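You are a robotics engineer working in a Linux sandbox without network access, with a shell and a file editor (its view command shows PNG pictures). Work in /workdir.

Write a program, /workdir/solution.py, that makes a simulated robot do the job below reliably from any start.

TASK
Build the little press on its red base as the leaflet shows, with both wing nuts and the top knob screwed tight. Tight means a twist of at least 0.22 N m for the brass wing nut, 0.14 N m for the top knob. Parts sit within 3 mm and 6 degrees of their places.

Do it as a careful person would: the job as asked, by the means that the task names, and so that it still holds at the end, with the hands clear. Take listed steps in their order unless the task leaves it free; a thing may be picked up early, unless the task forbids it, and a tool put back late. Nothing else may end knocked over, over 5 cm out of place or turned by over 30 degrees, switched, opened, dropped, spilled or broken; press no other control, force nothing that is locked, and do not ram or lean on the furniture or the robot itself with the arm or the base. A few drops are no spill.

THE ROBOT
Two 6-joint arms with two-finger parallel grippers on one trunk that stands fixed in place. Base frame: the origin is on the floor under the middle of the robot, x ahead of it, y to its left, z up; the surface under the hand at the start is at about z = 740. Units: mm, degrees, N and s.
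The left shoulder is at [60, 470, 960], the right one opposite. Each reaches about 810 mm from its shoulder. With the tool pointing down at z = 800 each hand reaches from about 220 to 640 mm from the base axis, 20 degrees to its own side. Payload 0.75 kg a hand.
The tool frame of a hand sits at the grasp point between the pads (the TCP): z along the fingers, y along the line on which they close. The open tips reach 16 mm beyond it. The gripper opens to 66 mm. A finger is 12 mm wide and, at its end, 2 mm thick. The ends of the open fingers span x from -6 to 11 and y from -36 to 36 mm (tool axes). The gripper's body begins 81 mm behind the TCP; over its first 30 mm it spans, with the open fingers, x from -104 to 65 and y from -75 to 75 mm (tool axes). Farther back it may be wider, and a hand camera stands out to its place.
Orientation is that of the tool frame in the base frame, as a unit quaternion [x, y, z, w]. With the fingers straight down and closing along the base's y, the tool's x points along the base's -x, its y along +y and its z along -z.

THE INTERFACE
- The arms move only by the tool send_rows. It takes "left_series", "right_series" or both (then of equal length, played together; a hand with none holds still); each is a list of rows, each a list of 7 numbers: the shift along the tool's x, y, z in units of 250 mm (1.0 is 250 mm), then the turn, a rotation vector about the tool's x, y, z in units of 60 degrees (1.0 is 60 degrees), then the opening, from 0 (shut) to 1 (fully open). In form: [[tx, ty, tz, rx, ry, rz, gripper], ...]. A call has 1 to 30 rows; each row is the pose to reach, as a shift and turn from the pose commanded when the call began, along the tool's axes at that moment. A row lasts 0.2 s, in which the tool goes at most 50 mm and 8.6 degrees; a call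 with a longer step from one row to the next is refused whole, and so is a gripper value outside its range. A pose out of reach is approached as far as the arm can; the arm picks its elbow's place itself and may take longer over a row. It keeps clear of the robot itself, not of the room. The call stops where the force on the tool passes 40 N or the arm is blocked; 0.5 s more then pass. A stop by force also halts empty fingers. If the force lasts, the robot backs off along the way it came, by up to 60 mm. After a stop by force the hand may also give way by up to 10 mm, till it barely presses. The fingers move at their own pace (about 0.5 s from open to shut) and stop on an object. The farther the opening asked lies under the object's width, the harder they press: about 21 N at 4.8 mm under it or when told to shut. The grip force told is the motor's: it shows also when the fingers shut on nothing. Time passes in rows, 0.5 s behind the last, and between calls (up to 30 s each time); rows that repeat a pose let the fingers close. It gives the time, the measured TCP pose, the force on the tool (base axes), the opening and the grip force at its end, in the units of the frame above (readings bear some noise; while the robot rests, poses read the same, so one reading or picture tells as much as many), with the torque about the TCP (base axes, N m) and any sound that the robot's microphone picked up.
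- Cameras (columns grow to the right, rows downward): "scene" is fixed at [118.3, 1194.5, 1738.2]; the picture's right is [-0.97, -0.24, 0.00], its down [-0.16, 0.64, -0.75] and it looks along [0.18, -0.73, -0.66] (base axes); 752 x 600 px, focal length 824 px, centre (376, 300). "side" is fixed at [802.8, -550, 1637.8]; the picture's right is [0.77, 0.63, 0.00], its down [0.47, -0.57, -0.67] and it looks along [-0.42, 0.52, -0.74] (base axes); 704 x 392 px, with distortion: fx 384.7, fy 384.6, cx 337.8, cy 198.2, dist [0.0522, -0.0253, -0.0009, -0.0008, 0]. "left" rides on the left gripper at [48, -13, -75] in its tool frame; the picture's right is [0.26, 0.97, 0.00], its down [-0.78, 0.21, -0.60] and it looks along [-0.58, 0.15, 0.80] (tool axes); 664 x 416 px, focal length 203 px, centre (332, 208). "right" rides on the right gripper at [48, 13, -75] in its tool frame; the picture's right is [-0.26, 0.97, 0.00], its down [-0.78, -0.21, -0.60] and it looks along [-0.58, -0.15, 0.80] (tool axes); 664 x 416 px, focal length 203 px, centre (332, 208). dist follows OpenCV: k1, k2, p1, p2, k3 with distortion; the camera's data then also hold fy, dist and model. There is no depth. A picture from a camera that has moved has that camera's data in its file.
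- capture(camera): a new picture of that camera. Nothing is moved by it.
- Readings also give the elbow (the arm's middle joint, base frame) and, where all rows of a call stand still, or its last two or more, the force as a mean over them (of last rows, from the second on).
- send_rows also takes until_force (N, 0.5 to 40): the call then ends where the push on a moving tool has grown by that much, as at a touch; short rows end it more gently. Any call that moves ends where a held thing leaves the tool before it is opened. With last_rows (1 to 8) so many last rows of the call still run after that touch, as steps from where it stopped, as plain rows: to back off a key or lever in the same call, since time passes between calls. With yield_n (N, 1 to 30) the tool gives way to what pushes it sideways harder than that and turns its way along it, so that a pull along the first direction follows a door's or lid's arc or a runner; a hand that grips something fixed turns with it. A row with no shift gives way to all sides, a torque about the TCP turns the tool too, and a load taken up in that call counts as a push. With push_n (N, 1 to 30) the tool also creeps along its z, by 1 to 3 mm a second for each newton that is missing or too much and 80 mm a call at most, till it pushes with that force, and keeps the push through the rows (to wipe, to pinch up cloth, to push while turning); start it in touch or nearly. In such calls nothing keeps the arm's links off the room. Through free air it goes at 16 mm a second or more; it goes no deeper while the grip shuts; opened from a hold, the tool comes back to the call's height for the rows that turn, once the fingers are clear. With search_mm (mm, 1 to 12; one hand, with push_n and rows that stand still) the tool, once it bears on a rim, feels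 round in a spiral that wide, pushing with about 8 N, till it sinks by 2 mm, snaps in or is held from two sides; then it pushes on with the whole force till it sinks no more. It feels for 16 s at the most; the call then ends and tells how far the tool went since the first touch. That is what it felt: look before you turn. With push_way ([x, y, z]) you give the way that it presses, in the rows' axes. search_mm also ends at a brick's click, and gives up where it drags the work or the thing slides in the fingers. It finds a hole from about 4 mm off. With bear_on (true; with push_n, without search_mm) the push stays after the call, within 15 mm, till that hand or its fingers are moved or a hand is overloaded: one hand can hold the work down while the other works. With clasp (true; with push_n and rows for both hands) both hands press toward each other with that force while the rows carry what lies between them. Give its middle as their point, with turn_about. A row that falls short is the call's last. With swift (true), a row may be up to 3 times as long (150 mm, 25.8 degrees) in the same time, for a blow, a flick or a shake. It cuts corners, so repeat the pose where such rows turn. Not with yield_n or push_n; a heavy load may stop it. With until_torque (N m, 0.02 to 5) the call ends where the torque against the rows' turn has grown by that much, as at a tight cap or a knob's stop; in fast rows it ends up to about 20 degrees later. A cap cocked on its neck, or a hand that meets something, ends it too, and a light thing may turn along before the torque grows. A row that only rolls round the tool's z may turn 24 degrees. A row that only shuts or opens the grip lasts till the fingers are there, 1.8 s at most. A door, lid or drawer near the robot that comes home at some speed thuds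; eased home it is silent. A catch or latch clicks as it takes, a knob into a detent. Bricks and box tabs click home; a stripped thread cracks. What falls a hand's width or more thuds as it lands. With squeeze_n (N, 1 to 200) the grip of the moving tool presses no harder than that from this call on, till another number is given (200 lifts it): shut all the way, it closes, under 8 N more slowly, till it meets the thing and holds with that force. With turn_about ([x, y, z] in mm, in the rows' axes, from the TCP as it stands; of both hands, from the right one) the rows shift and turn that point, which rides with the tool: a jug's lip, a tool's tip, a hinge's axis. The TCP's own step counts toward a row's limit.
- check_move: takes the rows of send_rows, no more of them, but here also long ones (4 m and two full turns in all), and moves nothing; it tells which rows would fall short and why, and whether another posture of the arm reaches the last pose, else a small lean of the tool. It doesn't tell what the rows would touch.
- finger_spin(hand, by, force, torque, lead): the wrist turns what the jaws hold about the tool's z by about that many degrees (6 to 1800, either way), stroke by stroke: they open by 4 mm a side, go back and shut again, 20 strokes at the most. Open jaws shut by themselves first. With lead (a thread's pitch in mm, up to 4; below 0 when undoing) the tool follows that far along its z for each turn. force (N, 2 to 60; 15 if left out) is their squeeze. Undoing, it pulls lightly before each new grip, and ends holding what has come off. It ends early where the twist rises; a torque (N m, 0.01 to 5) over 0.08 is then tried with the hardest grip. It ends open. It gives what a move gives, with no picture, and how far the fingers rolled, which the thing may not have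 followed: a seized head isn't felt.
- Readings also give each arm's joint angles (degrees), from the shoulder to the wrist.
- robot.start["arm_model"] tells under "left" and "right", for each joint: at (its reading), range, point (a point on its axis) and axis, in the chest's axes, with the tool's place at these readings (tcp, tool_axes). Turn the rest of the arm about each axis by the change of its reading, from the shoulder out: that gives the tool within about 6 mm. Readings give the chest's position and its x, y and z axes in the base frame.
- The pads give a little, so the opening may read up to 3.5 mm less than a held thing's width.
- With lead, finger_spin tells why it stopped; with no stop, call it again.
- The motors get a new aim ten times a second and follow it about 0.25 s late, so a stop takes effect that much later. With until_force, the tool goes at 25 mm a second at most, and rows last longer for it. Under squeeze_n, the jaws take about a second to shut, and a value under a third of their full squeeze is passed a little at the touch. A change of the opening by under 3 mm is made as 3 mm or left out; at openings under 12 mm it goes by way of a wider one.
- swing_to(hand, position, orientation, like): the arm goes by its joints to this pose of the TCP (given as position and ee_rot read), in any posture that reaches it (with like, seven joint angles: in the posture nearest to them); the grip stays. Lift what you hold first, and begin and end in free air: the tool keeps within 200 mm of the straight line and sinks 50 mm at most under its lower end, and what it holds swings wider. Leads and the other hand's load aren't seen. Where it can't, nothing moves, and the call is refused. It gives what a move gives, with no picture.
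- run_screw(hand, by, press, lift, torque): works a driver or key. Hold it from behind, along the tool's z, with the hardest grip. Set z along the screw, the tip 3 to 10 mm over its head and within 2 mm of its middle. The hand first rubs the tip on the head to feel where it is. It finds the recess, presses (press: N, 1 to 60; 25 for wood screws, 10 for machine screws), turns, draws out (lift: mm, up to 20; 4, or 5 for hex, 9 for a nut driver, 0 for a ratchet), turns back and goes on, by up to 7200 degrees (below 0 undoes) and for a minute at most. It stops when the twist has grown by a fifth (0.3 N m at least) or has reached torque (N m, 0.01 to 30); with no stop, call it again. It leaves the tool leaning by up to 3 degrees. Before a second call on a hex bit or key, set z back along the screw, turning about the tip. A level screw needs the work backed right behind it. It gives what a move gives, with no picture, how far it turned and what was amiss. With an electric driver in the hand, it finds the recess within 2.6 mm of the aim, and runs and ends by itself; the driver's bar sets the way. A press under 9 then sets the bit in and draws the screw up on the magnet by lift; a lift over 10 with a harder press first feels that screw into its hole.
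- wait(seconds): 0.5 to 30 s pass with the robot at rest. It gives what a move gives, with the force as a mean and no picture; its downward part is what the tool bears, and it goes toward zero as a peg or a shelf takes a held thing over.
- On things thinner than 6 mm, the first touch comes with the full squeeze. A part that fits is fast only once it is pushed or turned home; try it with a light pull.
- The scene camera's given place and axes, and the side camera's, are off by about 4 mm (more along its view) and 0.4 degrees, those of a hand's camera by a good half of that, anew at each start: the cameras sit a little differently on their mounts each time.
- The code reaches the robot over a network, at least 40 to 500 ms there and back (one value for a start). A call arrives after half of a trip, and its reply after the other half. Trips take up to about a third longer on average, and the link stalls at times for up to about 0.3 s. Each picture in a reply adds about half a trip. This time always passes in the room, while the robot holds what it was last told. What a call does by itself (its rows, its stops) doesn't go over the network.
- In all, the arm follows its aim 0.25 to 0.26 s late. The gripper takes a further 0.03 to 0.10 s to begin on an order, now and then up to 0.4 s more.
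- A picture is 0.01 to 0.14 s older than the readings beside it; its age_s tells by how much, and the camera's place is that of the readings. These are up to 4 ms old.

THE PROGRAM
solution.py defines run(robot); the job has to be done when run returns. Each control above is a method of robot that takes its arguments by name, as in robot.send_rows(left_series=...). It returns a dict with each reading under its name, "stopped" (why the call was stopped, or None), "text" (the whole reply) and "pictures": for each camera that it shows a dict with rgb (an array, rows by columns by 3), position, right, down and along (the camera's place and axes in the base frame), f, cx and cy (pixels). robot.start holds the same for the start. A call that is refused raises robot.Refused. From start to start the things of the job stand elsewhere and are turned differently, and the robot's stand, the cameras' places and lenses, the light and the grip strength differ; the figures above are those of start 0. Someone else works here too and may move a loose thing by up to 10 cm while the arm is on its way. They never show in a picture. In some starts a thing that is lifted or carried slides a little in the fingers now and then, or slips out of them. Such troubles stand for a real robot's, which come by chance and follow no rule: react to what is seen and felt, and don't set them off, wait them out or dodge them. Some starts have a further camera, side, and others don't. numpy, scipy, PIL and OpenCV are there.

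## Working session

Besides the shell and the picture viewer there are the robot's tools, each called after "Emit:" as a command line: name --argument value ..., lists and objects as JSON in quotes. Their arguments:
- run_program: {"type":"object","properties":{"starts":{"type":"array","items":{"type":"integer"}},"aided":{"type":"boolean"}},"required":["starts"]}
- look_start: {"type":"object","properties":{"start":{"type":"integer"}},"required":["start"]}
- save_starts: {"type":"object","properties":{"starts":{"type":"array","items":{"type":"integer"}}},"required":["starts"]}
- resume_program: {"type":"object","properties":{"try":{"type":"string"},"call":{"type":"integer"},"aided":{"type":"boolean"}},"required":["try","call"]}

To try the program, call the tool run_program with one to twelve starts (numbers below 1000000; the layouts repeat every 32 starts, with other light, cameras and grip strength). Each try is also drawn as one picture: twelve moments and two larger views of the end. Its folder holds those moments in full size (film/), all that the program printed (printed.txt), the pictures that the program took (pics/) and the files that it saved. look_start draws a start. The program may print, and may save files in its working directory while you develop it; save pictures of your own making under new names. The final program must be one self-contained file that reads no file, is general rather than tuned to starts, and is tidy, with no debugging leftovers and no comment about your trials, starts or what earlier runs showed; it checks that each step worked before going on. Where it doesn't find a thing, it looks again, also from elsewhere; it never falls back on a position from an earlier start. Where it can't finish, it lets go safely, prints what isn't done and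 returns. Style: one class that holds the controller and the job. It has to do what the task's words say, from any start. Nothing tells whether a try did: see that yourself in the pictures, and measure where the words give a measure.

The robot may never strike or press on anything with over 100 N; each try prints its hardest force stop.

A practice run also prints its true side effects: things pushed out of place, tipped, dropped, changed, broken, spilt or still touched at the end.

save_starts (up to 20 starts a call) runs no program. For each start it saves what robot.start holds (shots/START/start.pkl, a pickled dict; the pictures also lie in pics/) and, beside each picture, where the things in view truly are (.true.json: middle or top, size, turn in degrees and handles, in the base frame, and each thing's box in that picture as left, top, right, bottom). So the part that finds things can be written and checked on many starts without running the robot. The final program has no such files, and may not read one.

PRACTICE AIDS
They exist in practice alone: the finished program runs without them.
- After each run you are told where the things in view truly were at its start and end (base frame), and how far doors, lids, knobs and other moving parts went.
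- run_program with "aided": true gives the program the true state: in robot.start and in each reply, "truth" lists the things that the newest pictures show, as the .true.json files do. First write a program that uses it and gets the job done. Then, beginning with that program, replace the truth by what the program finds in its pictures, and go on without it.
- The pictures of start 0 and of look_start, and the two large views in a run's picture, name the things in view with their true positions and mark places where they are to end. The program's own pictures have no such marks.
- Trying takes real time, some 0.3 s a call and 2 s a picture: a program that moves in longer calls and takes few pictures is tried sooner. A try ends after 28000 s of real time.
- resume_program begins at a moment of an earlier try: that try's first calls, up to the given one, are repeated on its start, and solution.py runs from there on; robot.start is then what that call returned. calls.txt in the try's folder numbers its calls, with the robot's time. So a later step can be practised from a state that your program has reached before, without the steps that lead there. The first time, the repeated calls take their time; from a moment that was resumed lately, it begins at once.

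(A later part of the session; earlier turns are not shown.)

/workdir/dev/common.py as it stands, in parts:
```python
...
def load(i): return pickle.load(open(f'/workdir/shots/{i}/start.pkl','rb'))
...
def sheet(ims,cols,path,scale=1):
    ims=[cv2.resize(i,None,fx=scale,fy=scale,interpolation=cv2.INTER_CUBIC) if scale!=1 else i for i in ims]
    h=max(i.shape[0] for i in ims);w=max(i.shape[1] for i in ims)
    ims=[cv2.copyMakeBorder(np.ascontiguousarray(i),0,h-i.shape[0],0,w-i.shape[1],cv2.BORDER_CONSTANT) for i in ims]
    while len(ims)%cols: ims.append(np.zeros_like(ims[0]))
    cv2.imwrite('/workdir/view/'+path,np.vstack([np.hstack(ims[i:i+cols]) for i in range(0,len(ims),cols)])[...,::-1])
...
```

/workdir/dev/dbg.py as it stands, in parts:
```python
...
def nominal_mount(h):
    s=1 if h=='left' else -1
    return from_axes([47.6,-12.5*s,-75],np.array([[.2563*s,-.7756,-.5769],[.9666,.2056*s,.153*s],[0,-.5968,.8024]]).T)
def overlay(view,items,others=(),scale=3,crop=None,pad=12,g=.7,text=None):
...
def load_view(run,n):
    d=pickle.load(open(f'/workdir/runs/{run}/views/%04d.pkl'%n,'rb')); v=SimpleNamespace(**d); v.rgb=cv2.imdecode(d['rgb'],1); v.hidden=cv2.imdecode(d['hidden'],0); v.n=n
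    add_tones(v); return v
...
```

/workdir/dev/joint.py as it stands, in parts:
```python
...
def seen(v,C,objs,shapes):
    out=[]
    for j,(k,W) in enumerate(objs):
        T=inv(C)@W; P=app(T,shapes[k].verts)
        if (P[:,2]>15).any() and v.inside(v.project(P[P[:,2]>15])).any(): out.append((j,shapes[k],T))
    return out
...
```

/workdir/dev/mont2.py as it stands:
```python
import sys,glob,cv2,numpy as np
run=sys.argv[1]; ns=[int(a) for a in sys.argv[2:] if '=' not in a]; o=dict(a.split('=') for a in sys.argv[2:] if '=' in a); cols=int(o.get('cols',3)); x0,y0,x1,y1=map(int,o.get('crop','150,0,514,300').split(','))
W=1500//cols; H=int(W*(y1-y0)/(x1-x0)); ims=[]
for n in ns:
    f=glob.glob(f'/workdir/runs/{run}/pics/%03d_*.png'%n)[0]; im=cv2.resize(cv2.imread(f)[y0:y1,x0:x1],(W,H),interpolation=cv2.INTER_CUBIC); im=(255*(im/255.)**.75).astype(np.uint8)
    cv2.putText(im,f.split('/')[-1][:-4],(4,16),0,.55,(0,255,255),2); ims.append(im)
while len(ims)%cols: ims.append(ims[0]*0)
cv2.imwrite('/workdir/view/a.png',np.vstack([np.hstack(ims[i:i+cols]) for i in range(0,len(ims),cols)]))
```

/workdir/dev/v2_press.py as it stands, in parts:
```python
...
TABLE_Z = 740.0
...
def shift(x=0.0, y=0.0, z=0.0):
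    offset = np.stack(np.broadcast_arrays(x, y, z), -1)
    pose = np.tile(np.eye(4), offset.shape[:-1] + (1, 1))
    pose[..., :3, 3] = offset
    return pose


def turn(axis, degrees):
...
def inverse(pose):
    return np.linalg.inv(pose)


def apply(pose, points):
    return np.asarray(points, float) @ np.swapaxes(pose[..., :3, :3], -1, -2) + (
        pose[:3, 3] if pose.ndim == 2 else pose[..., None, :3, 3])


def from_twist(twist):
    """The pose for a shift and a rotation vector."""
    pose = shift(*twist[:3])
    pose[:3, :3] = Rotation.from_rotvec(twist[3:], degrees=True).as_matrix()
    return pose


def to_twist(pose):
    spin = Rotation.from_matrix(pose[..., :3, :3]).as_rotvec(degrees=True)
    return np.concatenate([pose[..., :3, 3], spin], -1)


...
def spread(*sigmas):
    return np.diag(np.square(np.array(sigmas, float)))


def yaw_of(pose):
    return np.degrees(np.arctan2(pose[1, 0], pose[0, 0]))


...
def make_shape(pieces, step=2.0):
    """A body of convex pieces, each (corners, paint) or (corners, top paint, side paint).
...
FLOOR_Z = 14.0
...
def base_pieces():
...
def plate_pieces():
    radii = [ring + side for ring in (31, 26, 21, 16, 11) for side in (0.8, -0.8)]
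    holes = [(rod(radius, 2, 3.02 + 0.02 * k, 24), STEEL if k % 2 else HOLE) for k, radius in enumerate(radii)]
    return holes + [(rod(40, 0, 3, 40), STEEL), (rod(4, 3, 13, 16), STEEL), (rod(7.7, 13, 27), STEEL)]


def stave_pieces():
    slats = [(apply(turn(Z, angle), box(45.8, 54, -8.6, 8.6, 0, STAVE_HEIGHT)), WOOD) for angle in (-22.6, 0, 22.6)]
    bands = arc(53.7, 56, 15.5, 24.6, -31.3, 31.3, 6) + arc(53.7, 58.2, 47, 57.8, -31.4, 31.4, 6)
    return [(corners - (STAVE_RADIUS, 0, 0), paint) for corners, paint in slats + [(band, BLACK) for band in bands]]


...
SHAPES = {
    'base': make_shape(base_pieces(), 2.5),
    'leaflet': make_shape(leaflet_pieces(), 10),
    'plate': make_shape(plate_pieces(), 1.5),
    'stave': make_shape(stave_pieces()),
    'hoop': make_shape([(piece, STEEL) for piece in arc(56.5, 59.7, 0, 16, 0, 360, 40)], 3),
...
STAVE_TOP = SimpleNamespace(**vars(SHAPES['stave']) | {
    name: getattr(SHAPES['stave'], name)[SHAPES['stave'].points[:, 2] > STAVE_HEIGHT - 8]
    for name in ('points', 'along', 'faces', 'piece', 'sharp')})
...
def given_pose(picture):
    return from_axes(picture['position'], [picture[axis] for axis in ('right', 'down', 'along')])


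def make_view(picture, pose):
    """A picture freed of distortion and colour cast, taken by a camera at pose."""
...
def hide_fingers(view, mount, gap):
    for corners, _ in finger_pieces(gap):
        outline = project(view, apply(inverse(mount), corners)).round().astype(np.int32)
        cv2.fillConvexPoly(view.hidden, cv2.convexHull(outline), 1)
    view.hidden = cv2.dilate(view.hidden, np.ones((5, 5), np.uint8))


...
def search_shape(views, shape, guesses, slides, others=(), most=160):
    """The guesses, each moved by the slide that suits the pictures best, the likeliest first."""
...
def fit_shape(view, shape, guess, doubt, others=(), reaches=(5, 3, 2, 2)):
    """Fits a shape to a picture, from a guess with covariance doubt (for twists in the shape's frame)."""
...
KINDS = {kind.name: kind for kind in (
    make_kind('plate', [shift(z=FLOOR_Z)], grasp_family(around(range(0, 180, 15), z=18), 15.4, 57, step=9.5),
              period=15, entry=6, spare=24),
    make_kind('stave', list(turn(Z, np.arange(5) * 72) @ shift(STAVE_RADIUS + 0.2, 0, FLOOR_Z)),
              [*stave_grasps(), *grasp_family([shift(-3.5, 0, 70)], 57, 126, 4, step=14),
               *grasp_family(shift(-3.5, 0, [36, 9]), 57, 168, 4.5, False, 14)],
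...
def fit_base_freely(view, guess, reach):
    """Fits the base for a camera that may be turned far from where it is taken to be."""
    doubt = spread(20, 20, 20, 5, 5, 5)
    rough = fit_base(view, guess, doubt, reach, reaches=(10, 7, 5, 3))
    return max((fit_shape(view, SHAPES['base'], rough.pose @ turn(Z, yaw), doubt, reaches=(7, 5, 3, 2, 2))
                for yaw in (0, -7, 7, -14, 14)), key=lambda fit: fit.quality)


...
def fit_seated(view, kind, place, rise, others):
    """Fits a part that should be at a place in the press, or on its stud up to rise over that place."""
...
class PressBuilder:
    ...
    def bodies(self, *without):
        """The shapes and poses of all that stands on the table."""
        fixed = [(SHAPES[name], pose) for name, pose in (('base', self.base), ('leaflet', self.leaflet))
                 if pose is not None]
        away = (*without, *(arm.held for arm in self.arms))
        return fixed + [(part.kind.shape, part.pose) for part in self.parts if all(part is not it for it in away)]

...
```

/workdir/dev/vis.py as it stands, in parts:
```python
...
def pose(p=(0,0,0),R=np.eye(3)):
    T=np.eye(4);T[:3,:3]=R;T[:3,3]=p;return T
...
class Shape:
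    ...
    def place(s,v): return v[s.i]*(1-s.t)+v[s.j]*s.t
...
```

```bash
cd /workdir/dev; cat devrun.py | head -150; python - <<'E'
from dbg import *
v=load_view('032_start96',60); print(vars(v).keys())
E
```

```text
import os
os.environ['OMP_NUM_THREADS']='1'; os.environ['OPENBLAS_NUM_THREADS']='1'
from dbg import *
import copy, traceback, sys, resource
cv2.setNumThreads(1)
class Proxy:
    def __init__(s,robot): s.r=robot; s.n=0; s.start=robot.start; s.Refused=robot.Refused; s.truth=robot.start.get('truth'); s.last=robot.start; s.t=0; s.calls=[]; s.log=print
    def __getattr__(s,name):
        f=getattr(s.r,name)
        def call(**kw):
            r=f(**kw); s.n+=1
            if r.get('truth'): s.truth=r['truth']
            if 'time_s' in r: s.t=r['time_s']
            if name!='capture': s.last=r
            s.calls.append((s.n,name,kw,{k:v for k,v in r.items() if k not in('pictures','text') and (k!='truth' or not s.calls or v!=s.seen)})); s.seen=r.get('truth')
            if r.get('stopped'): s.log('STOPPED',r['stopped'][:110])
            odd=[l for l in r.get('text','').split('\n') if l and not l.startswith(('time_s','left','right','chest','stopped','truth','stops so far'))]
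            if odd and name!='capture': s.log('TEXT',str(odd)[:200])
            return r
        return call
def short(T): return '[%.1f %.1f %.1f y%.0f t%.0f]'%(*T[:3,3],yaw_of(T),tilt_of(T))
def traced(name,show=lambda s,*a,**k:''):
    def method(s,*a,**k):
        s.say('>',name,show(s,*a,**k)); s.depth+=1
        try: r=getattr(PressBuilder,name)(s,*a,**k)
        except RuntimeError as e: s.say('!!',name,e); raise
        finally: s.depth-=1
        if isinstance(r,(bool,float,np.floating)): s.say('<',name,r if isinstance(r,bool) else round(float(r),2))
        return r
    return method
class Dev(PressBuilder):
    skip=(); limit=1e9
    def __init__(s,robot,resume=None,**options):
        p=Proxy(robot); s.robot=p; s.depth=0; s.trace=None; p.log=s.say; os.makedirs('views',exist_ok=True); os.makedirs('ck',exist_ok=True)
        if resume:
            st=pickle.load(open(f'/workdir/runs/{resume}.pkl','rb')); p.n=st.pop('n'); s.__dict__.update(st); s.depth=0
            for part in s.parts: part.kind=KINDS[part.kind]; part.contrast=getattr(part,'contrast',0.)
            s.shunned={name:np.zeros((2,len(k.grasps))) for name,k in KINDS.items()}
            for a in s.arms: a.plan=None
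        else: super().__init__(p)
        s.resumed=bool(resume); s.__dict__.update(options)
    def say(s,*a):
        with open('log.txt','a') as f: print('%d %.0fs'%(s.robot.n,s.robot.t),' '*s.depth,*a,file=f)
    def checkpoint(s):
        if any(a.held for a in s.arms): return
        kinds=[p.kind for p in s.parts]; plans=[a.plan for a in s.arms]; replies=[a.reply for a in s.arms]
        for p in s.parts: p.kind=p.kind.name
        for a in s.arms: a.plan=None; a.reply={k:v for k,v in a.reply.items() if k not in('pictures','truth')}
        st={k:v for k,v in s.__dict__.items() if k not in('robot','trace')}; st['n']=s.robot.n
        pickle.dump(st,open(f'ck/{s.robot.n}.pkl','wb'))
        for p,k in zip(s.parts,kinds): p.kind=k
        for a,p,r in zip(s.arms,plans,replies): a.plan=p; a.reply=r
    def keep(s,view):
        arm=view.arm
        if not hasattr(view,'png'): view.png=cv2.imencode('.png',view.rgb)[1],cv2.imencode('.png',view.hidden)[1]
        d=dict(rgb=view.png[0],hidden=view.png[1],focal=view.focal,centre=view.centre,size=view.size,pose=view.pose,white=view.white,fits=view.fits,
               bodies=[('base',s.base)]*(s.base is not None)+[(p.kind.name,p.pose) for p in s.parts],truth=view.truth,leaflet=s.leaflet,side=None)
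        if arm: d.update(side=arm.side,gap=arm.gap,mount=arm.mount,joints=arm.joints,tool=tool_pose(arm),held=arm.held and arm.held.kind.name,grip=arm.grip)
        pickle.dump(d,open('views/%04d.pkl'%view.n,'wb'))
    def look(s,arm):
        v=super().look(arm); v.n=s.robot.n; v.arm=arm; v.fits=[]; v.truth=s.robot.truth; s.keep(v); return v
    def fixed_view(s,camera):
        v=super().fixed_view(camera); v.n=s.robot.n; v.arm=None; v.fits=[]; v.truth=s.robot.truth; s.keep(v); return v
    def set_right(s,views):
        out=super().set_right(views)
        for v in out: s.keep(v)
        if len(out)<len(views): s.say('fixed views dropped',len(views)-len(out))
        return out
    def survey(s,k):
        views=super().survey(k); s.say('SURVEY',k,[v.n for v in views]); return views
    def tell(s,name,pose):
        c=[t for t in s.robot.truth or [] if NAMES.get(t['name'])==name]
        if not c: return ''
        t=min(c,key=lambda t:np.linalg.norm(true_pose(t)[:3,3]-pose[:3,3]))
        return 'true %s y%d t%d z%s'%(np.array(t['centre']).astype(int),t['yaw'],t['tilt'],np.array(t['foot_top_z']).astype(int))
    def take_stock(s,*v):
        t0=time.process_time(); before=list(s.parts); traced('take_stock')(s,*v)
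        s.say('stock cpu %.0f'%(time.process_time()-t0),len(s.parts),'parts; leaflet',short(s.leaflet))
        for p in s.parts:
            if all(p is not o for o in before): s.say('   new',p.kind.name,short(p.pose),s.tell(p.kind.name,p.pose))
    def measure(s,view,part,*a):
        before=part.pose; f=super().measure(view,part,*a)
        view.fits.append((part.kind.name,before,f.pose,f.quality)); s.keep(view)
        s.say('fit',part.kind.name,'q%.2f w%d'%(f.quality,f.weight),short(f.pose),'moved',to_twist(inverse(before)@f.pose).round(1),s.tell(part.kind.name,f.pose))
        return f
    def measure_lying(s,arm,part,reach):
        super().measure_lying(arm,part,reach); s.say('lies',short(part.pose),'contrast %.2f'%part.contrast)
    def measure_held(s,arm,*a):
        super().measure_held(arm,*a); s.say('in hand',to_twist(shift(*-PAD)@arm.grip@arm.plan.grasp@shift(*PAD)).round(1))
    def sight_base(s,arm,view):
        before=view.pose; n=len(arm.sightings); super().sight_base(arm,view); ok=len(arm.sightings)>n
        s.say('base',arm.side,ok,'pred',to_twist(inverse(s.base)@before@arm.sightings[-1][1]).round(1) if ok else '')
    def base_error(s,view,others):
        e=super().base_error(view,others); view.fits.append(('base',s.base,e@s.base,0)); s.keep(view); s.say('base error',to_twist(inverse(s.base)@e@s.base).round(1)); return e
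    def sight_seat(s,view,part,place,rise=0):
        r=super().sight_seat(view,part,place,rise); f=fit_seated(view,part.kind,view.fits[-1][2]@inverse(s.base)@place,rise,s.bodies(part))
        view.fits.append((part.kind.name,place,f.pose,f.quality)); s.keep(view)
        s.say('seat',part.kind.name,r,'q%.2f w%d'%(f.quality,f.weight),to_twist(inverse(place)@f.pose).round(1),s.tell(part.kind.name,place)); return r
    def sight_place(s,arm,target):
        g=super().sight_place(arm,target); w,r=s.miss(arm,g,arm.grip[:3,3]); s.say('place miss',w.round(1),r.round(1),'elbow %d'%arm.joints[2]); return g
    def settle(s,arm,goal,within,below,point=FINGERTIP):
        s.trace=(goal,point,[])
        try: return super().settle(arm,goal,within,below,point)
        finally: t=s.trace; s.trace=None; s.say('settle',' '.join(t[2]),s.miss(arm,goal,point)[1].round(1),'elbow %d'%arm.joints[2])
    def lower(s,arm,goal,point,*a,**k):
        s.trace=(goal,point,[])
        try: return super().lower(arm,goal,point,*a,**k)
        finally: t=s.trace; s.trace=None; s.say('lower',' '.join(t[2]),s.miss(arm,goal,point)[1].round(1))
    def slide(s,arm,*a,**k):
        super().slide(arm,*a,**k)
        if s.trace: s.trace[2].append('S(%.1f %.1f %.1f)'%(*-s.miss(arm,*s.trace[:2])[0],))
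    def nudge(s,arm,*a,**k):
        super().nudge(arm,*a,**k)
        if s.trace: s.trace[2].append('(%.1f %.1f %.1f|%.0f)'%(*-s.miss(arm,*s.trace[:2])[0],arm.reply[arm.side+'_contact_force'][2]))
    def draw_near(s,arm):
        q=arm.joints; T=tool_pose(arm); super().draw_near(arm)
        if arm.joints is not q: s.say('drawn',(tool_pose(arm)-T)[:3,3].round(),'G %.1f -> %.1f'%(strain(q,3.5),strain(arm.joints,3.5)),np.round(arm.reply[arm.side+'_contact_force']),s.tell('beam',arm.held.pose))
    def wiggle(s,arm,*a,**k):
        z=tool_pose(arm)[2,3]; super().wiggle(arm,*a,**k); s.say('wiggle sank %.1f'%(z-tool_pose(arm)[2,3]))
    def set_gap(s,arm,gap,**kw):
        super().set_gap(arm,gap,**kw); s.say('gap',round(gap,1),'->',arm.gap,'force',arm.reply[arm.side+'_grasp_force'])
    def turn_wrist(s,arm,roll,*a,**k):
        r=super().turn_wrist(arm,roll,*a,**k)
        s.say('roll %.1f -> %.1f twist %.2f gap %.1f'%(roll,arm.joints[5],s.twist(arm),arm.gap),'F',np.round(arm.reply[arm.side+'_contact_force']).astype(int),'off',(-s.miss(arm,s.goal,ON_AXIS)[0]).round(1),s.tell(s.screwing.kind.name,s.screwing.pose)[5:]); return r
    def take_over(s,*a):
        s.goal=super().take_over(*a); return s.goal
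    def driver_pose(s,part,*a):
        s.screwing=part; r=super().driver_pose(part,*a); s.say('driver',r[1].side,'lean',r[0]); return r
    def undone(s): return [k for k in super().undone() if k.name not in s.skip]
    def get_bearings(s):
        if s.resumed: return
        super().get_bearings(); s.say('BASE',s.base[:2,3].round(1))
        for a in s.arms: s.say(a.side,'errors',a.errors.round(1))
    def advance(s,kind):
        if s.robot.t>s.limit: raise TimeoutError
        s.checkpoint(); s.t0=time.process_time(); s.say('ADVANCE',kind.name); super().advance(kind)
    pick_up=traced('pick_up',lambda s,p:'%s %s cost %.1f seat %s lean %d %d w%.0f %s -> %s cpu %.0f'%(p.part.kind.name,p.arm.side,p.cost,p.seat,180-tilt_of(p.part.pose@p.grasp),180-tilt_of(p.target@p.grasp),p.width,short(p.part.pose),short(p.target),time.process_time()-s.t0))
    for _n in 'tell_ends hover check_seats relay fit_in catch_thread screw_down tighten withdraw put_aside'.split(): locals()[_n]=traced(_n)
    def finish(s):
        s.say('END undone',[k.name for k in s.undone()])
        pickle.dump(s.robot.calls,open('calls.pkl','wb')); s.say('cpu %.0f s, %d MB'%(time.process_time(),resource.getrusage(0).ru_maxrss/1024))
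def guarded(d,f=lambda d:d.run()):
    try: f(d)
    except Exception: traceback.print_exc(file=sys.stdout)
    d.finish()
def start_number(): return int(os.getcwd().split('start')[-1])Traceback (most recent call last):
  File "<stdin>", line 2, in <module>
  File "/workdir/dev/dbg.py", line 30, in load_view
    d=pickle.load(open(f'/workdir/runs/{run}/views/%04d.pkl'%n,'rb')); v=SimpleNamespace(**d); v.rgb=cv2.imdecode(d['rgb'],1); v.hidden=cv2.imdecode(d['hidden'],0); v.n=n
                  ~~~~^^^^^^^^^^^^^^^^^^^^^^^^^^^^^^^^^^^^^^^^^^^^^^
FileNotFoundError: [Errno 2] No such file or directory: '/workdir/runs/032_start96/views/0060.pkl'
```

```bash
cd /workdir/dev; cat > t90.py <<'E'
from dbg import *
import re,collections,sys
def lean_fit(v,place,others):
    guesses=place@turn(Y,np.arange(-9,6.1,1.0))
    g=search_shape([v],STAVE_TOP,guesses,np.zeros((1,3)),others)[0]
    f=fit_shape(v,STAVE_TOP,g,spread(.3,.7,.3,.3,2,1.5),others,(3,2,2))
    top=np.array([0,0,80.])
    off=apply(inverse(place)@f.pose,top)-top
    J=np.array([1,0,0,0,np.radians(80),0]); C=np.linalg.inv(f.knowledge+np.linalg.inv(spread(.3,.7,.3,.3,20,1.5)))
    return off,np.sqrt(J@C@J),f
if __name__=='__main__':
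  rows=[]
  for f in sorted(glob.glob('/workdir/runs/03[02]*/log.txt')):
    run=f.split('/')[3]; seen=set()
    for l in open(f):
        m=re.match(r'(\d+) \d+s +seat stave',l)
        if not m or int(m.group(1)) in seen: continue
        n=int(m.group(1)); seen.add(n); v=load_view(run,n)
        base=v.bodies[0][1]; seenbase=[x for x in v.fits if x[0]=='base'][-1][2]; err=seenbase@inverse(base)
        for k,(name,T) in enumerate(v.bodies):
            if name!='stave' or abs(T[2,3]-754)>.5 or abs(np.linalg.norm((T-base)[:2,3])-50.2)>.5: continue
            others=[(SHAPES[a],err@B) for j,(a,B) in enumerate(v.bodies) if j!=k]
            off,sig,fit=lean_fit(v,err@T,others)
            c=[t for t in v.truth if t['name']=='stave panel']; t=min(c,key=lambda t:np.linalg.norm(np.array(t['centre'][:2])-T[:2,3]))
            rows.append((run,n,round(yaw_of(T)),off,sig,fit.quality,fit.weight,t['tilt'],t['size']))
  pickle.dump(rows,open('/tmp/rows.pkl','wb'))
  a=np.array([[*r[3],r[4],r[5],r[6],r[7]] for r in rows]); print(len(a))
  for lo,hi in((0,.25),(.25,.36),(.36,.5),(.5,1)):
    s=(a[:,4]>=lo)&(a[:,4]<hi)&(a[:,5]>20); print(lo,hi,s.sum(),np.percentile(a[s,0],[0,1,5,25,50,75,95,99,100]))
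  for r in rows:
    if r[6]>20 and r[5]>.3 and abs(r[3][0]-np.median(a[:,0]))>1.6: print(r[0],r[1],r[2],r[3].round(1),'s%.2f q%.2f w%d'%r[4:7],r[7],r[8])
  print(collections.Counter(a[:,6]))
E
time python t90.py
```

```text
377
0 0.25 2 [-1.3  -1.26 -1.1  -0.33  0.63  1.59  2.36  2.51  2.55]
0.25 0.36 3 [-10.19 -10.18 -10.13  -9.91  -9.62  -5.46  -2.12  -1.46  -1.29]
0.36 0.5 20 [-3.03 -2.96 -2.69 -1.69 -0.76 -0.01  0.18  0.51  0.59]
0.5 1 303 [-2.34 -2.14 -1.73 -1.06 -0.59 -0.25  0.18  0.4   2.51]
030_start66 171 0 [-2.3 -0.5  0. ] s1.01 q0.51 w20 0 [19.0, 61.0, 80.0]
030_start71 236 72 [-3.   0.1 -0.1] s0.36 q0.40 w37 10 [19.0, 61.0, 80.0]
030_start80 237 0 [ 2.5  1.  -0.1] s0.21 q0.71 w70 1 [19.0, 61.0, 80.0]
032_start96 165 72 [-2.3  1.  -0.2] s0.45 q0.69 w59 0 [19.0, 61.0, 80.0]
032_start98 181 0 [-2.7  0.1 -0. ] s0.99 q0.42 w23 0 [19.0, 61.0, 80.0]
Counter({np.float64(0.0): 371, np.float64(22.0): 2, np.float64(10.0): 1, np.float64(19.0): 1, np.float64(120.0): 1, np.float64(1.0): 1})
real	0m40.406s
user	0m39.748s
sys	0m0.582s
```

```bash
cd /workdir/dev; ls ../runs/034_start38/pics | grep png | awk -F_ '$1>=150 && $1<=330' | tr '\n' ' '; cat ../runs/034_start38/printed.txt; cat ../runs/034_start38/pics/266*.json
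```

```text
161_left.png 163_left.png 165_left.png 173_left.png 175_left.png 178_left.png 198_left.png 201_left.png 203_left.png 205_left.png 207_left.png 209_left.png 215_left.png 217_left.png 220_left.png 233_left.png 235_left.png 237_left.png 239_left.png 247_left.png 249_left.png 252_left.png 266_left.png 269_right.png 271_right.png 277_right.png 281_right.png 283_right.png 298_right.png 302_left.png 305_right.png 310_left.png 313_right.png 317_left.png 320_left.png 322_left.png 324_left.png 326_left.png 329_right.png hoop: it does not sit right
hoop: the grip missed
hoop: it is nowhere to be seen
hoop: it is nowhere to be seen
hoop: it is nowhere to be seen
hoop: no grasp can be found for it
hoop: it is nowhere to be seen
hoop: it is nowhere to be seen
hoop: it is nowhere to be seen
hoop: it is nowhere to be seen
hoop: it is nowhere to be seen
hoop: it is nowhere to be seen
Not done: stave, hoop, beam, nut, wheel, knob
{"position": [365.7, 63.4, 945.0], "right": [0.6337, 0.7732, -0.0267], "down": [0.53, -0.4088, 0.7429], "along": [0.5635, -0.485, -0.6688], "f": 203.0, "cx": 332.0, "cy": 208.0, "age_s": 0.034}
```

```bash
cd /workdir/dev; cat src/60_control.py
```

```text
# ------------------------------------------------------------------ the controller and the job

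PARKED = np.array([28.0, -28, 113, 0, 95, 0])
SURVEY = np.array([[-30.0, 15, 80, 0, 100, 0], [-45, 15, 80, 0, 40, -150], [-15, 0, 110, 0, 40, -150],
                   [15, 0, 95, 0, 55, -150]])
ELSEWHERE = np.array([[0, 0, 0, 0, 0, 0], [8, 0, 0, 0, 8, 55], [-6, -12, 16, 0, 5, 110]])
ON_AXIS = np.array([0, 0, 10.0])
TIGHT = {'nut': 0.36, 'knob': 0.28}
MOST_SETBACKS = 24
MOST_REPEATS = 5
MOST_MOVES = 70


class PressBuilder:
    """Drives the two arms through the job. A step that does not work raises RuntimeError."""

    def __init__(self, robot):
        self.robot = robot
        self.arms = [self.make_arm(side, robot.start) for side in ('left', 'right')]
        self.cameras = [camera for camera in ('scene', 'side') if camera in robot.start['pictures']]
        self.base = self.leaflet = self.lost = None
        self.parts, self.mistakes = [], []
        self.shunned = {name: np.zeros((2, len(kind.grasps))) for name, kind in KINDS.items()}

    # -------------------------------------------------------------- arms and their calibration

    @staticmethod
    def read_pose(reply, side):
        pose = shift(*reply[side + '_position'])
        pose[:3, :3] = Rotation.from_quat(reply[side + '_ee_rot']).as_matrix()
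        return pose

    def make_arm(self, side, start):
        shoulder = shift(*np.add(start['chest position'], start['arm_model'][side]['point'][1]))
        tool, picture, gap = self.read_pose(start, side), start['pictures'][side], start[side + '_finger_gap']
        given_mount = inverse(tool) @ given_pose(picture)
        mount = fit_mount(picture, given_mount, gap)
        joints, sign = backward(inverse(shoulder) @ tool), np.sign(shoulder[1, 3])
        return SimpleNamespace(
            side=side, mirror=np.array([sign, 1, 1, sign, 1, sign]), shoulder=shoulder, given_mount=given_mount,
            seen_mount=mount, stand=shoulder, offsets=np.zeros(6), mount=mount, errors=np.zeros(15), sightings=[],
            joints=joints, aim=joints + joint_play(joints)[0], gap=gap, opening=1.0, reply=start,
            held=None, grip=None, plan=None, parked=False, free_force=3.5)

    def calibrate(self, arm):
        """Fits the joints' zeros, the arm's stand and the camera's turn to all sightings of the base."""
        joints, seen, weights = (np.array(column) for column in zip(*arm.sightings))
        usual = np.array([1.5, 1.5, 1.5, 3, 2, 2, 7, 7, 5, .5, .5, .1, .2, .2, .2])

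        def misfit(errors):
            arm.offsets, arm.stand = errors[:6], arm.shoulder @ from_twist(errors[6:12])
            arm.mount = shift(*FINGERTIP) @ from_twist(np.r_[0, 0, 0, errors[12:]]) @ shift(*-FINGERTIP) @ arm.seen_mount
            gaps = to_twist(inverse(self.base) @ tool_pose(arm, joints) @ arm.mount @ seen)
            gaps = np.einsum('nij,nj->ni', weights, gaps)
            return np.r_[(gaps / (1 + np.square(gaps).sum(1, keepdims=True) / 200) ** 0.25).ravel(), errors / usual]

        arm.errors = least_squares(misfit, arm.errors, x_scale=usual, max_nfev=20).x
        misfit(arm.errors)

    def sight_base(self, arm, view):
        """Measures the base in a hand's picture and refines that arm's calibration with it."""
        fit = fit_base_freely(view, self.base, 50 if len(arm.sightings) < 3 else 12)
        if fit.quality > 0.4 and fit.weight > 200:
            seen = inverse(view.pose) @ fit.pose
            lever = carry_over(inverse(seen))
            doubt = inverse(fit.knowledge + 1e-3 * np.eye(6)) + lever @ spread(.4, .4, .4, .1, .1, .1) @ lever.T
            arm.sightings.append((arm.joints, seen, inverse(np.linalg.cholesky(doubt))))
            self.calibrate(arm)

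    def look_round(self, arms, point, distances, leeway):
        """Yields arms with their pictures of a point, from postures as unlike each other as can be."""
        tools = np.array([shift(*point) @ turn(Z, yaw) @ turn(Y, lean) @ DOWN @ shift(-15, 0, -away)
                          for yaw in range(0, 360, 30) for lean in (-40, -25, -10, 10, 25, 40) for away in distances])
        layers = height_map(self.bodies())
        costs = np.array([station_costs(arm, tools, FULL_GAP, 0, layers, leeway) for arm in arms])
        postures = np.array([joints_for(arm, tools) for arm in arms]) * (1, 1, 1, 1, 1, .5)
        apart = np.where(costs < 4, 90 - 12 * costs, -np.inf)
        while np.isfinite(apart.max()):
            number, best = np.unravel_index(apart.argmax(), apart.shape)
            arm, unlike = arms[number], np.linalg.norm(postures[number] - postures[number, best], axis=1)
            apart[number] = np.fmin(apart[number], np.where(unlike > 15, unlike - 12 * costs[number], -np.inf))
            with suppress(RuntimeError):
                self.set_opening(arm, FULL_GAP)
                self.travel(arm, tools[best])
                yield arm, self.look(arm)

    def calibrate_on_base(self, arm):
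        for _, view in islice(self.look_round([arm], apply(self.base, (0, 0, 40)), (205, 245), 22), 10):
            self.sight_base(arm, view)
            if len(arm.sightings) >= 5:
                return
        if len(arm.sightings) < 3:
            raise RuntimeError('the base cannot be made out')

    # -------------------------------------------------------------- moving

    def send(self, arm, aims, hold=0, slow=1, **options):
        """Plays the motors' aims as rows. Returns whether the arm stopped short."""
        stride = 28 if arm.held else 45
        aims = np.clip(np.reshape(aims, (-1, 6)), *JOINT_ENDS)
        steps = [step for start, aim in pairwise([arm.aim, *aims]) for step in paced(start, aim, stride, slow)]
        steps += steps[-1:] * hold
        for first in range(0, len(steps), 30):
            some = np.array(steps[first:first + 30])
            twists = to_twist(inverse(forward(arm.aim)) @ forward(some)) / np.repeat([250, 60], 3)
            rows = [[*map(float, twist), float(arm.opening)] for twist in twists]
            arm.reply = self.robot.send_rows(**{arm.side + '_series': rows}, **options)
            arm.gap = arm.reply[arm.side + '_finger_gap']
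            arm.joints = backward(inverse(arm.shoulder) @ self.read_pose(arm.reply, arm.side))
            stopped = bool(arm.reply['stopped']) or any('out of reach' in name for name in arm.reply)
            arm.aim = arm.joints.copy() if stopped else some[-1]
            if arm.held and arm.gap < arm.plan.width / 2:
                self.forget(arm.held)
                arm.held = None
                raise RuntimeError('it slipped out of the fingers')
            if stopped:
                return True
        return False

    def drive(self, arm, path, free=True, hold=0, slow=1):
        """Takes the joints along a path, leading each by the play that its friction leaves.

        A free arm's miss at the end tells where its motors truly aim. The friction of
        a stretched arm reads as a force, so after a stop such an arm tries again, more slowly.
        """
        middle, half = joint_play(arm.joints)
        side = np.clip((arm.aim - arm.joints - middle) / half, -1, 1)
        aims, legs, postures = [], list(pairwise([arm.joints, *path])), [arm.joints, *path]
        if free and (slow > 1 or arm.held and arm.held.kind.weight) and np.array(postures)[:, 2].min() < 56:
            postures[1:] = in_turns(postures)
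        for last, joints in pairwise(postures):
            side = np.clip(side + 4 * (joints - last), -1, 1)
            middle, half = joint_play(joints)
            aims.append(joints + middle + side * half)
        if self.send(arm, aims, hold, slow):
            if slow > 2 or arm.joints[2] > 65:
                raise RuntimeError('the arm was stopped on its way')
            detours = [np.linalg.norm([a - arm.joints, b - arm.joints, a - b], axis=1) @ (1, 1, -1) for a, b in legs]
            self.drive(arm, path[np.argmin(detours):], free, hold, slow + 1)
        elif free:
            arm.aim = arm.aim + 0.4 * (arm.joints - path[-1])

    def relax(self, arm, **options):
        """Aims the motors at the middle of their play, so that the tool pushes on nothing."""
        for _ in range(2):
            if not self.send(arm, [arm.joints + joint_play(arm.joints)[0]], **options):
                return
        raise RuntimeError('the arm is caught')

    @staticmethod
    def set_opening(arm, gap):
        """Has the fingers go to this gap with the next move."""
        arm.opening = float(np.clip(gap / FULL_GAP, 0, 1))

    def set_gap(self, arm, gap, **options):
        self.set_opening(arm, gap)
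        self.send(arm, [arm.aim], **options)
```

```bash
cd /workdir/dev; cat >> dbg.py <<'E'
def pic_view(run,n,base_xy,gap=40,others=()):
    """A hand picture of an unaided run, its camera set right by the base, which is put at base_xy."""
    f=glob.glob(f'/workdir/runs/{run}/pics/%03d_*.png'%n)[0]; p=json.load(open(f[:-4]+'.json')); p['rgb']=cv2.imread(f)[...,::-1].copy()
    v=make_view(p,given_pose(p)); side=f.split('_')[-1][:-4]; base=shift(*base_xy,TABLE_Z)
    if side in('left','right'): hide_fingers(v,nominal_mount(side),gap)
    fit=fit_base_freely(v,base,30)
    fit=fit_shape(v,SHAPES['base'],fit.pose,spread(3,3,3,1,1,1),[(s,fit.pose@T) for s,T in others],(3,2,2))
    v.pose=base@inverse(fit.pose)@v.pose; v.basefit=fit; v.n=n
    return v,base
E
cat > t91.py <<'E'
from t90 import *
b=pickle.load(open('bases.pkl','rb')); print(b[6])
xy=np.array(b[6])[:2] if np.array(b[6]).ndim==1 else np.array(b[6])[:2,3]
seats=KINDS['stave'].seats; ims=[]
for n,gap in((233,24),(249,8),(252,8),(266,24),(281,3),(283,3)):
    v,base=pic_view('034_start38',n,xy,gap,[(SHAPES['stave'],s) for s in seats])
    print(n,'base q%.2f w%d'%(v.basefit.quality,v.basefit.weight)); items=[]
    for k,s in enumerate(seats):
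        others=[(SHAPES['base'],base)]+[(SHAPES['stave'],base@t) for j,t in enumerate(seats) if j!=k]
        off,sig,f=lean_fit(v,base@s,others); old=fit_seated(v,KINDS['stave'],base@s,0,others)
        print('  ',k,off.round(1),'s%.2f q%.2f w%d'%(sig,f.quality,f.weight),'old',old.sound,'%.2f'%old.quality); items.append((STAVE_TOP,f.pose))
    ims.append(overlay(v,items,[(SHAPES['base'],base)],scale=500,pad=30,text=str(n)))
sheet(ims,'/workdir/view/a.png',3) if False else None
W=max(i.shape[1] for i in ims);H=max(i.shape[0] for i in ims); ims=[np.pad(i,((0,H-i.shape[0]),(0,W-i.shape[1]),(0,0))) for i in ims]
cv2.imwrite('/workdir/view/a.png',np.vstack([np.hstack(ims[:3]),np.hstack(ims[3:])])[...,::-1])
E
python t91.py
```

```text
[[  1.   0.   0. 445.]
 [  0.   1.   0.  44.]
 [  0.   0.   1. 740.]
 [  0.   0.   0.   1.]]
233 base q0.50 w203
   0 [ 3.3  0.6 -0.1] s0.42 q0.53 w47 old True 0.32
   1 [ 4.4 -0.2 -0.1] s0.88 q0.58 w9 old False 0.40
   2 [-1.   0.2 -0. ] s0.33 q0.25 w53 old True 0.40
   3 [-6.6  0.  -0.3] s0.22 q0.23 w48 old False 0.14
   4 [-0.5 -0.  -0. ] s0.20 q0.17 w64 old False 0.25
249 base q0.43 w223
   0 [ 2.9  0.8 -0.1] s0.39 q0.62 w70 old True 0.45
   1 [ 3.3 -0.4 -0. ] s0.20 q0.70 w62 old True 0.60
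   2 [ 0.5 -0.4  0. ] s0.18 q0.41 w49 old True 0.41
   3 [-1.2 -0.3 -0. ] s0.35 q0.24 w51 old False 0.24
   4 [0.6 0.  0. ] s0.78 q0.22 w32 old False 0.14
252 base q0.40 w232
   0 [ 9.8 -0.1 -0.6] s1.06 q0.59 w21 old True 0.31
   1 [ 5.2 -0.1 -0.2] s0.34 q0.18 w64 old False 0.37
   2 [-4.   0.2 -0.1] s0.26 q0.28 w50 old False 0.42
   3 [-2.4 -0.1 -0. ] s0.26 q0.27 w39 old False 0.33
   4 [ 5.7 -0.  -0.2] s3.17 q0.08 w8 old False 0.06
266 base q0.42 w225
   0 [ 8.  -0.1 -0.4] s0.84 q0.60 w30 old False 0.27
   1 [ 4.1 -0.2 -0.1] s0.29 q0.19 w61 old False 0.37
   2 [-3.  0. -0.] s0.20 q0.43 w52 old False 0.43
   3 [0.9 0.2 0. ] s0.22 q0.34 w47 old False 0.50
   4 [ 3.2  0.1 -0.1] s0.65 q0.45 w25 old False 0.29
281 base q0.44 w166
   0 [-1.  -0.6 -0.1] s0.47 q0.54 w69 old True 0.45
   1 [-2.3 -0.3  0. ] s0.90 q0.64 w11 old False 0.60
   2 [-9.8 -0.  -0.6] s0.40 q0.21 w28 old False 0.44
   3 [ 7.4  0.2 -0.3] s0.16 q0.44 w55 old False 0.46
   4 [ 0.3  0.1 -0. ] s0.14 q0.55 w53 old True 0.57
283 base q0.43 w163
   0 [-1.  -0.4 -0.1] s0.52 q0.52 w69 old True 0.48
   1 [-2.2 -0.  -0. ] s1.09 q0.71 w7 old False 0.60
   2 [-9.5  0.  -0.6] s0.39 q0.25 w22 old False 0.44
   3 [ 8.8  0.2 -0.5] s0.15 q0.31 w55 old False 0.42
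   4 [0.3 0.1 0. ] s0.14 q0.55 w53 old True 0.56
```

View /workdir/view/a.png

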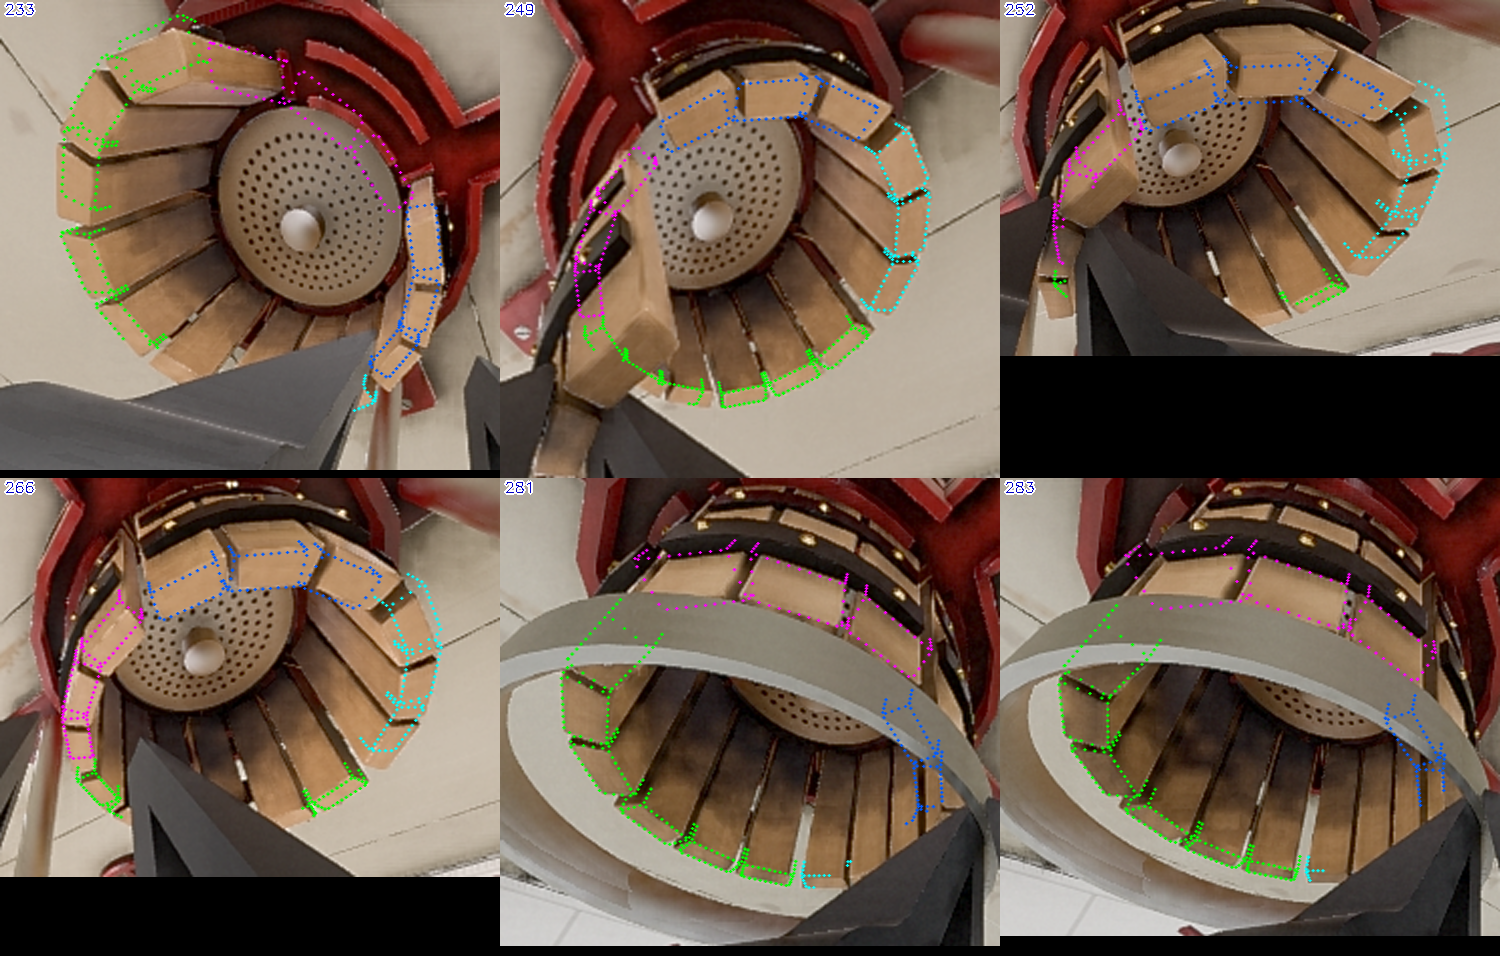

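```bash
cd /workdir/dev; cat > t91.py <<'E'
from t90 import *
xy=np.array([445,44.]); seats=KINDS['stave'].seats; ims=[]
def ring_shape(ks):
    return make_shape(base_pieces()+[(apply(shift(z=FLOOR_Z),p[0]),*p[1:]) for p in plate_pieces()[10:]]+[(apply(seats[k]@shift(-.6),p[0]),*p[1:]) for k in ks for p in stave_pieces()],2.5)
for n,gap,ks in((233,24,(0,1,2,4)),(249,8,(0,1,2,4)),(252,8,(0,1,2,4)),(266,24,range(5)),(281,3,range(5)),(302,3,range(5))):
    v,base=pic_view('034_start38',n,xy,gap,[(SHAPES['stave'],s) for s in seats]); S=ring_shape(ks)
    fs=[fit_shape(v,S,base@shift(z=40)@from_twist(np.r_[np.random.randn(3)*3,np.random.randn(3)*1.5]*(i>0))@shift(z=-40),spread(6,6,6,3,3,3),(),(9,7,5,3,2,2)) for i in range(12)]
    f=max(fs,key=lambda f:f.quality); v.pose=base@inverse(f.pose)@v.pose
    print(n,'all q%.2f w%d'%(f.quality,f.weight),to_twist(inverse(base)@f.pose)); items=[]
    for k in ks:
        s=seats[k]; others=[(SHAPES['base'],base)]+[(SHAPES['stave'],base@seats[j]) for j in ks if j!=k]
        off,sig,f=lean_fit(v,base@s,others); old=fit_seated(v,KINDS['stave'],base@s,0,others)
        print('  ',k,off.round(1),'s%.2f q%.2f w%d'%(sig,f.quality,f.weight),'old',old.sound,'%.2f'%old.quality); items.append((STAVE_TOP,base@s))
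    ims.append(overlay(v,items+[(SHAPES['base'],base)],scale=500,pad=30,text=str(n),crop=(150,0,520,330)))
W=max(i.shape[1] for i in ims);H=max(i.shape[0] for i in ims); ims=[np.pad(i,((0,H-i.shape[0]),(0,W-i.shape[1]),(0,0))) for i in ims]
cv2.imwrite('/workdir/view/a.png',np.vstack([np.hstack(ims[:3]),np.hstack(ims[3:])])[...,::-1])
E
python t91.py
```

```text
233 all q0.58 w235 [ 0.03 -0.8   3.79 -2.23  0.73 -0.  ]
   0 [-0.8 -0.3 -0. ] s0.37 q0.65 w41 old True 0.50
   1 [ 0.2  0.1 -0. ] s0.93 q0.55 w9 old False 0.62
   2 [-0.  0.  0.] s0.16 q0.63 w55 old True 0.62
   4 [-0.7  0.1  0. ] s0.14 q0.65 w62 old True 0.61
249 all q0.53 w250 [ 0.41 -0.58  4.12 -2.01 -0.49  0.01]
   0 [-0.9 -0.4  0. ] s0.33 q0.75 w69 old True 0.52
   1 [-0.3 -0.1 -0. ] s0.19 q0.73 w62 old True 0.69
   2 [-0.3 -0.7  0. ] s0.16 q0.61 w51 old True 0.53
   4 [-0.8  0.  -0. ] s0.51 q0.46 w32 old False 0.29
252 all q0.43 w263 [ 0.42  0.04  6.28  0.01 -0.43  0.08]
   0 [-1.6 -0.1 -0. ] s0.77 q0.82 w21 old True 0.43
   1 [-0.6  0.  -0. ] s0.23 q0.69 w62 old True 0.67
   2 [-0.4 -0.2  0.1] s0.13 q0.52 w50 old True 0.52
   4 [-2.8  0.  -0. ] s27.93 q0.00 w0 old False 0.08
266 all q0.52 w223 [-0.1   0.3   7.56  0.2  -0.45  0.14]
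   0 [-1.8  0.1 -0. ] s0.67 q0.71 w30 old True 0.41
   1 [-0.6 -0.  -0. ] s0.20 q0.71 w60 old True 0.69
   2 [-0.6 -0.2  0. ] s0.15 q0.57 w52 old True 0.54
   3 [-1.   0.2  0. ] s0.17 q0.66 w46 old True 0.60
   4 [-1.4 -0.1 -0. ] s0.54 q0.87 w21 old True 0.58
281 all q0.46 w180 [-0.67 -0.37  0.04  0.41  0.84  0.06]
   0 [-0.7 -0.6 -0.1] s0.45 q0.68 w68 old True 0.56
   1 [-0.6 -0.1 -0. ] s0.95 q0.70 w9 old False 0.60
   2 [-5.6  0.1 -0.2] s0.42 q0.21 w24 old False 0.42
   3 [ 7.9 -0.1 -0.4] s0.14 q0.42 w54 old False 0.46
   4 [-0.7  0.2  0. ] s0.14 q0.60 w50 old True 0.57
302 all q0.43 w189 [ 0.78 -0.28  1.37 -0.41 -2.33  0.36]
   0 [-0.7  0.2 -0. ] s0.26 q0.73 w59 old True 0.58
   1 [-2.  -0.2 -0. ] s0.17 q0.50 w56 old True 0.40
   2 [-8.5 -0.8 -0.5] s0.15 q0.62 w51 old False 0.34
   3 [-3.5  0.5 -0. ] s0.19 q0.57 w56 old False 0.34
   4 [-1.  -0.2 -0. ] s0.41 q0.65 w41 old True 0.40
```

View /workdir/view/a.png

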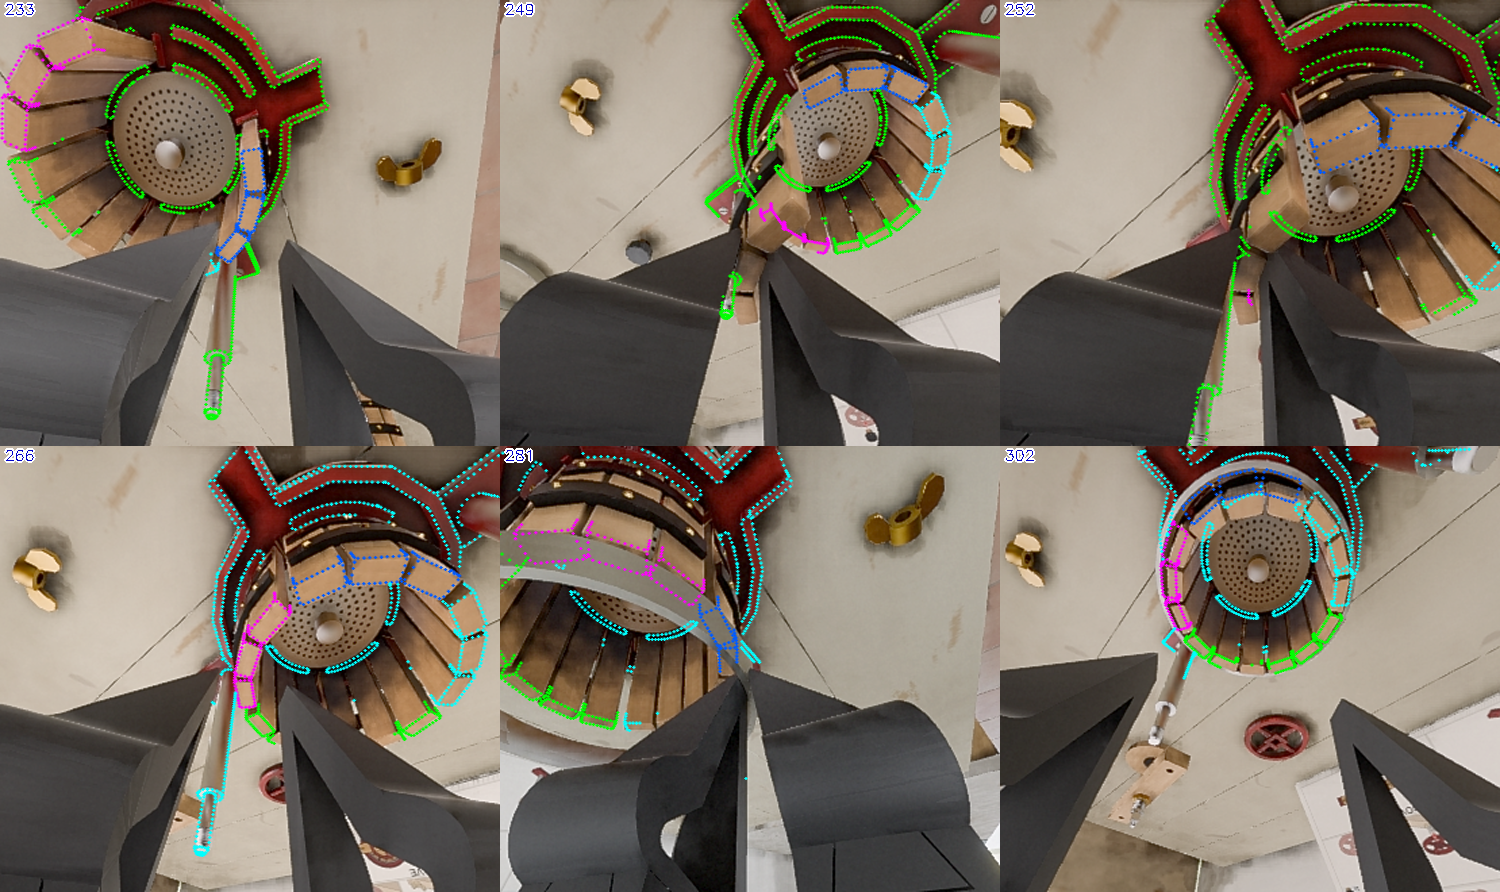

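```bash
cd /workdir/dev; python mont2.py 034_start38 277 281 283 298 302 305 cols=3 crop=110,0,554,340; grep -n capture ../runs/034_start38/calls.txt | awk 'NR>=55 && NR<=70' | tr '\n' ';'; echo; sed -n 240,300p ../runs/034_start38/calls.txt | awk '{printf "%s:%s:%s ", $1,$2,substr($4,1,1)}'
```

```text
202:202 371.3 s capture;204:204 377.1 s capture;206:206 382.3 s capture;208:208 384.2 s capture;215:215 390.3 s capture;217:217 397.7 s capture;220:220 401.9 s capture;233:233 413.5 s capture;236:236 423.4 s capture;238:238 424.9 s capture;244:244 430.0 s capture;247:247 440.9 s capture;249:249 443.0 s capture;264:264 456.3 s capture;267:267 466.6 s capture;270:270 477.0 s capture;
240:426.7:s 241:427.6:s 242:429.0:s 243:429.9:s 244:430.0:c 245:437.5:s 246:440.7:s 247:440.9:c 248:442.9:s 249:443.0:c 250:444.4:s 251:445.2:s 252:446.1:s 253:446.9:s 254:447.7:s 255:448.6:s 256:449.4:s 257:450.3:s 258:451.1:s 259:452.0:s 260:453.0:s 261:453.9:s 262:455.1:s 263:456.2:s 264:456.3:c 265:462.0:s 266:466.5:s 267:466.6:c 268:471.5:s 269:476.9:s 270:477.0:c 271:480.8:s 272:485.5:s 273:490.1:s 274:490.2:c 275:496.7:s 276:501.6:s 277:501.7:c 278:507.0:s 279:513.8:s 280:515.2:s 281:515.4:c 282:521.9:s 283:522.0:c 284:527.2:s 285:527.3:c 286:530.1:s 287:530.2:c 288:532.8:s 289:533.0:c 290:537.9:s 291:541.0:s 292:541.1:c 293:546.3:s 294:546.4:c 295:549.2:s 296:549.4:c 297:551.9:s 298:552.1:c 299:557.0:s 300:557.2:c 
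```

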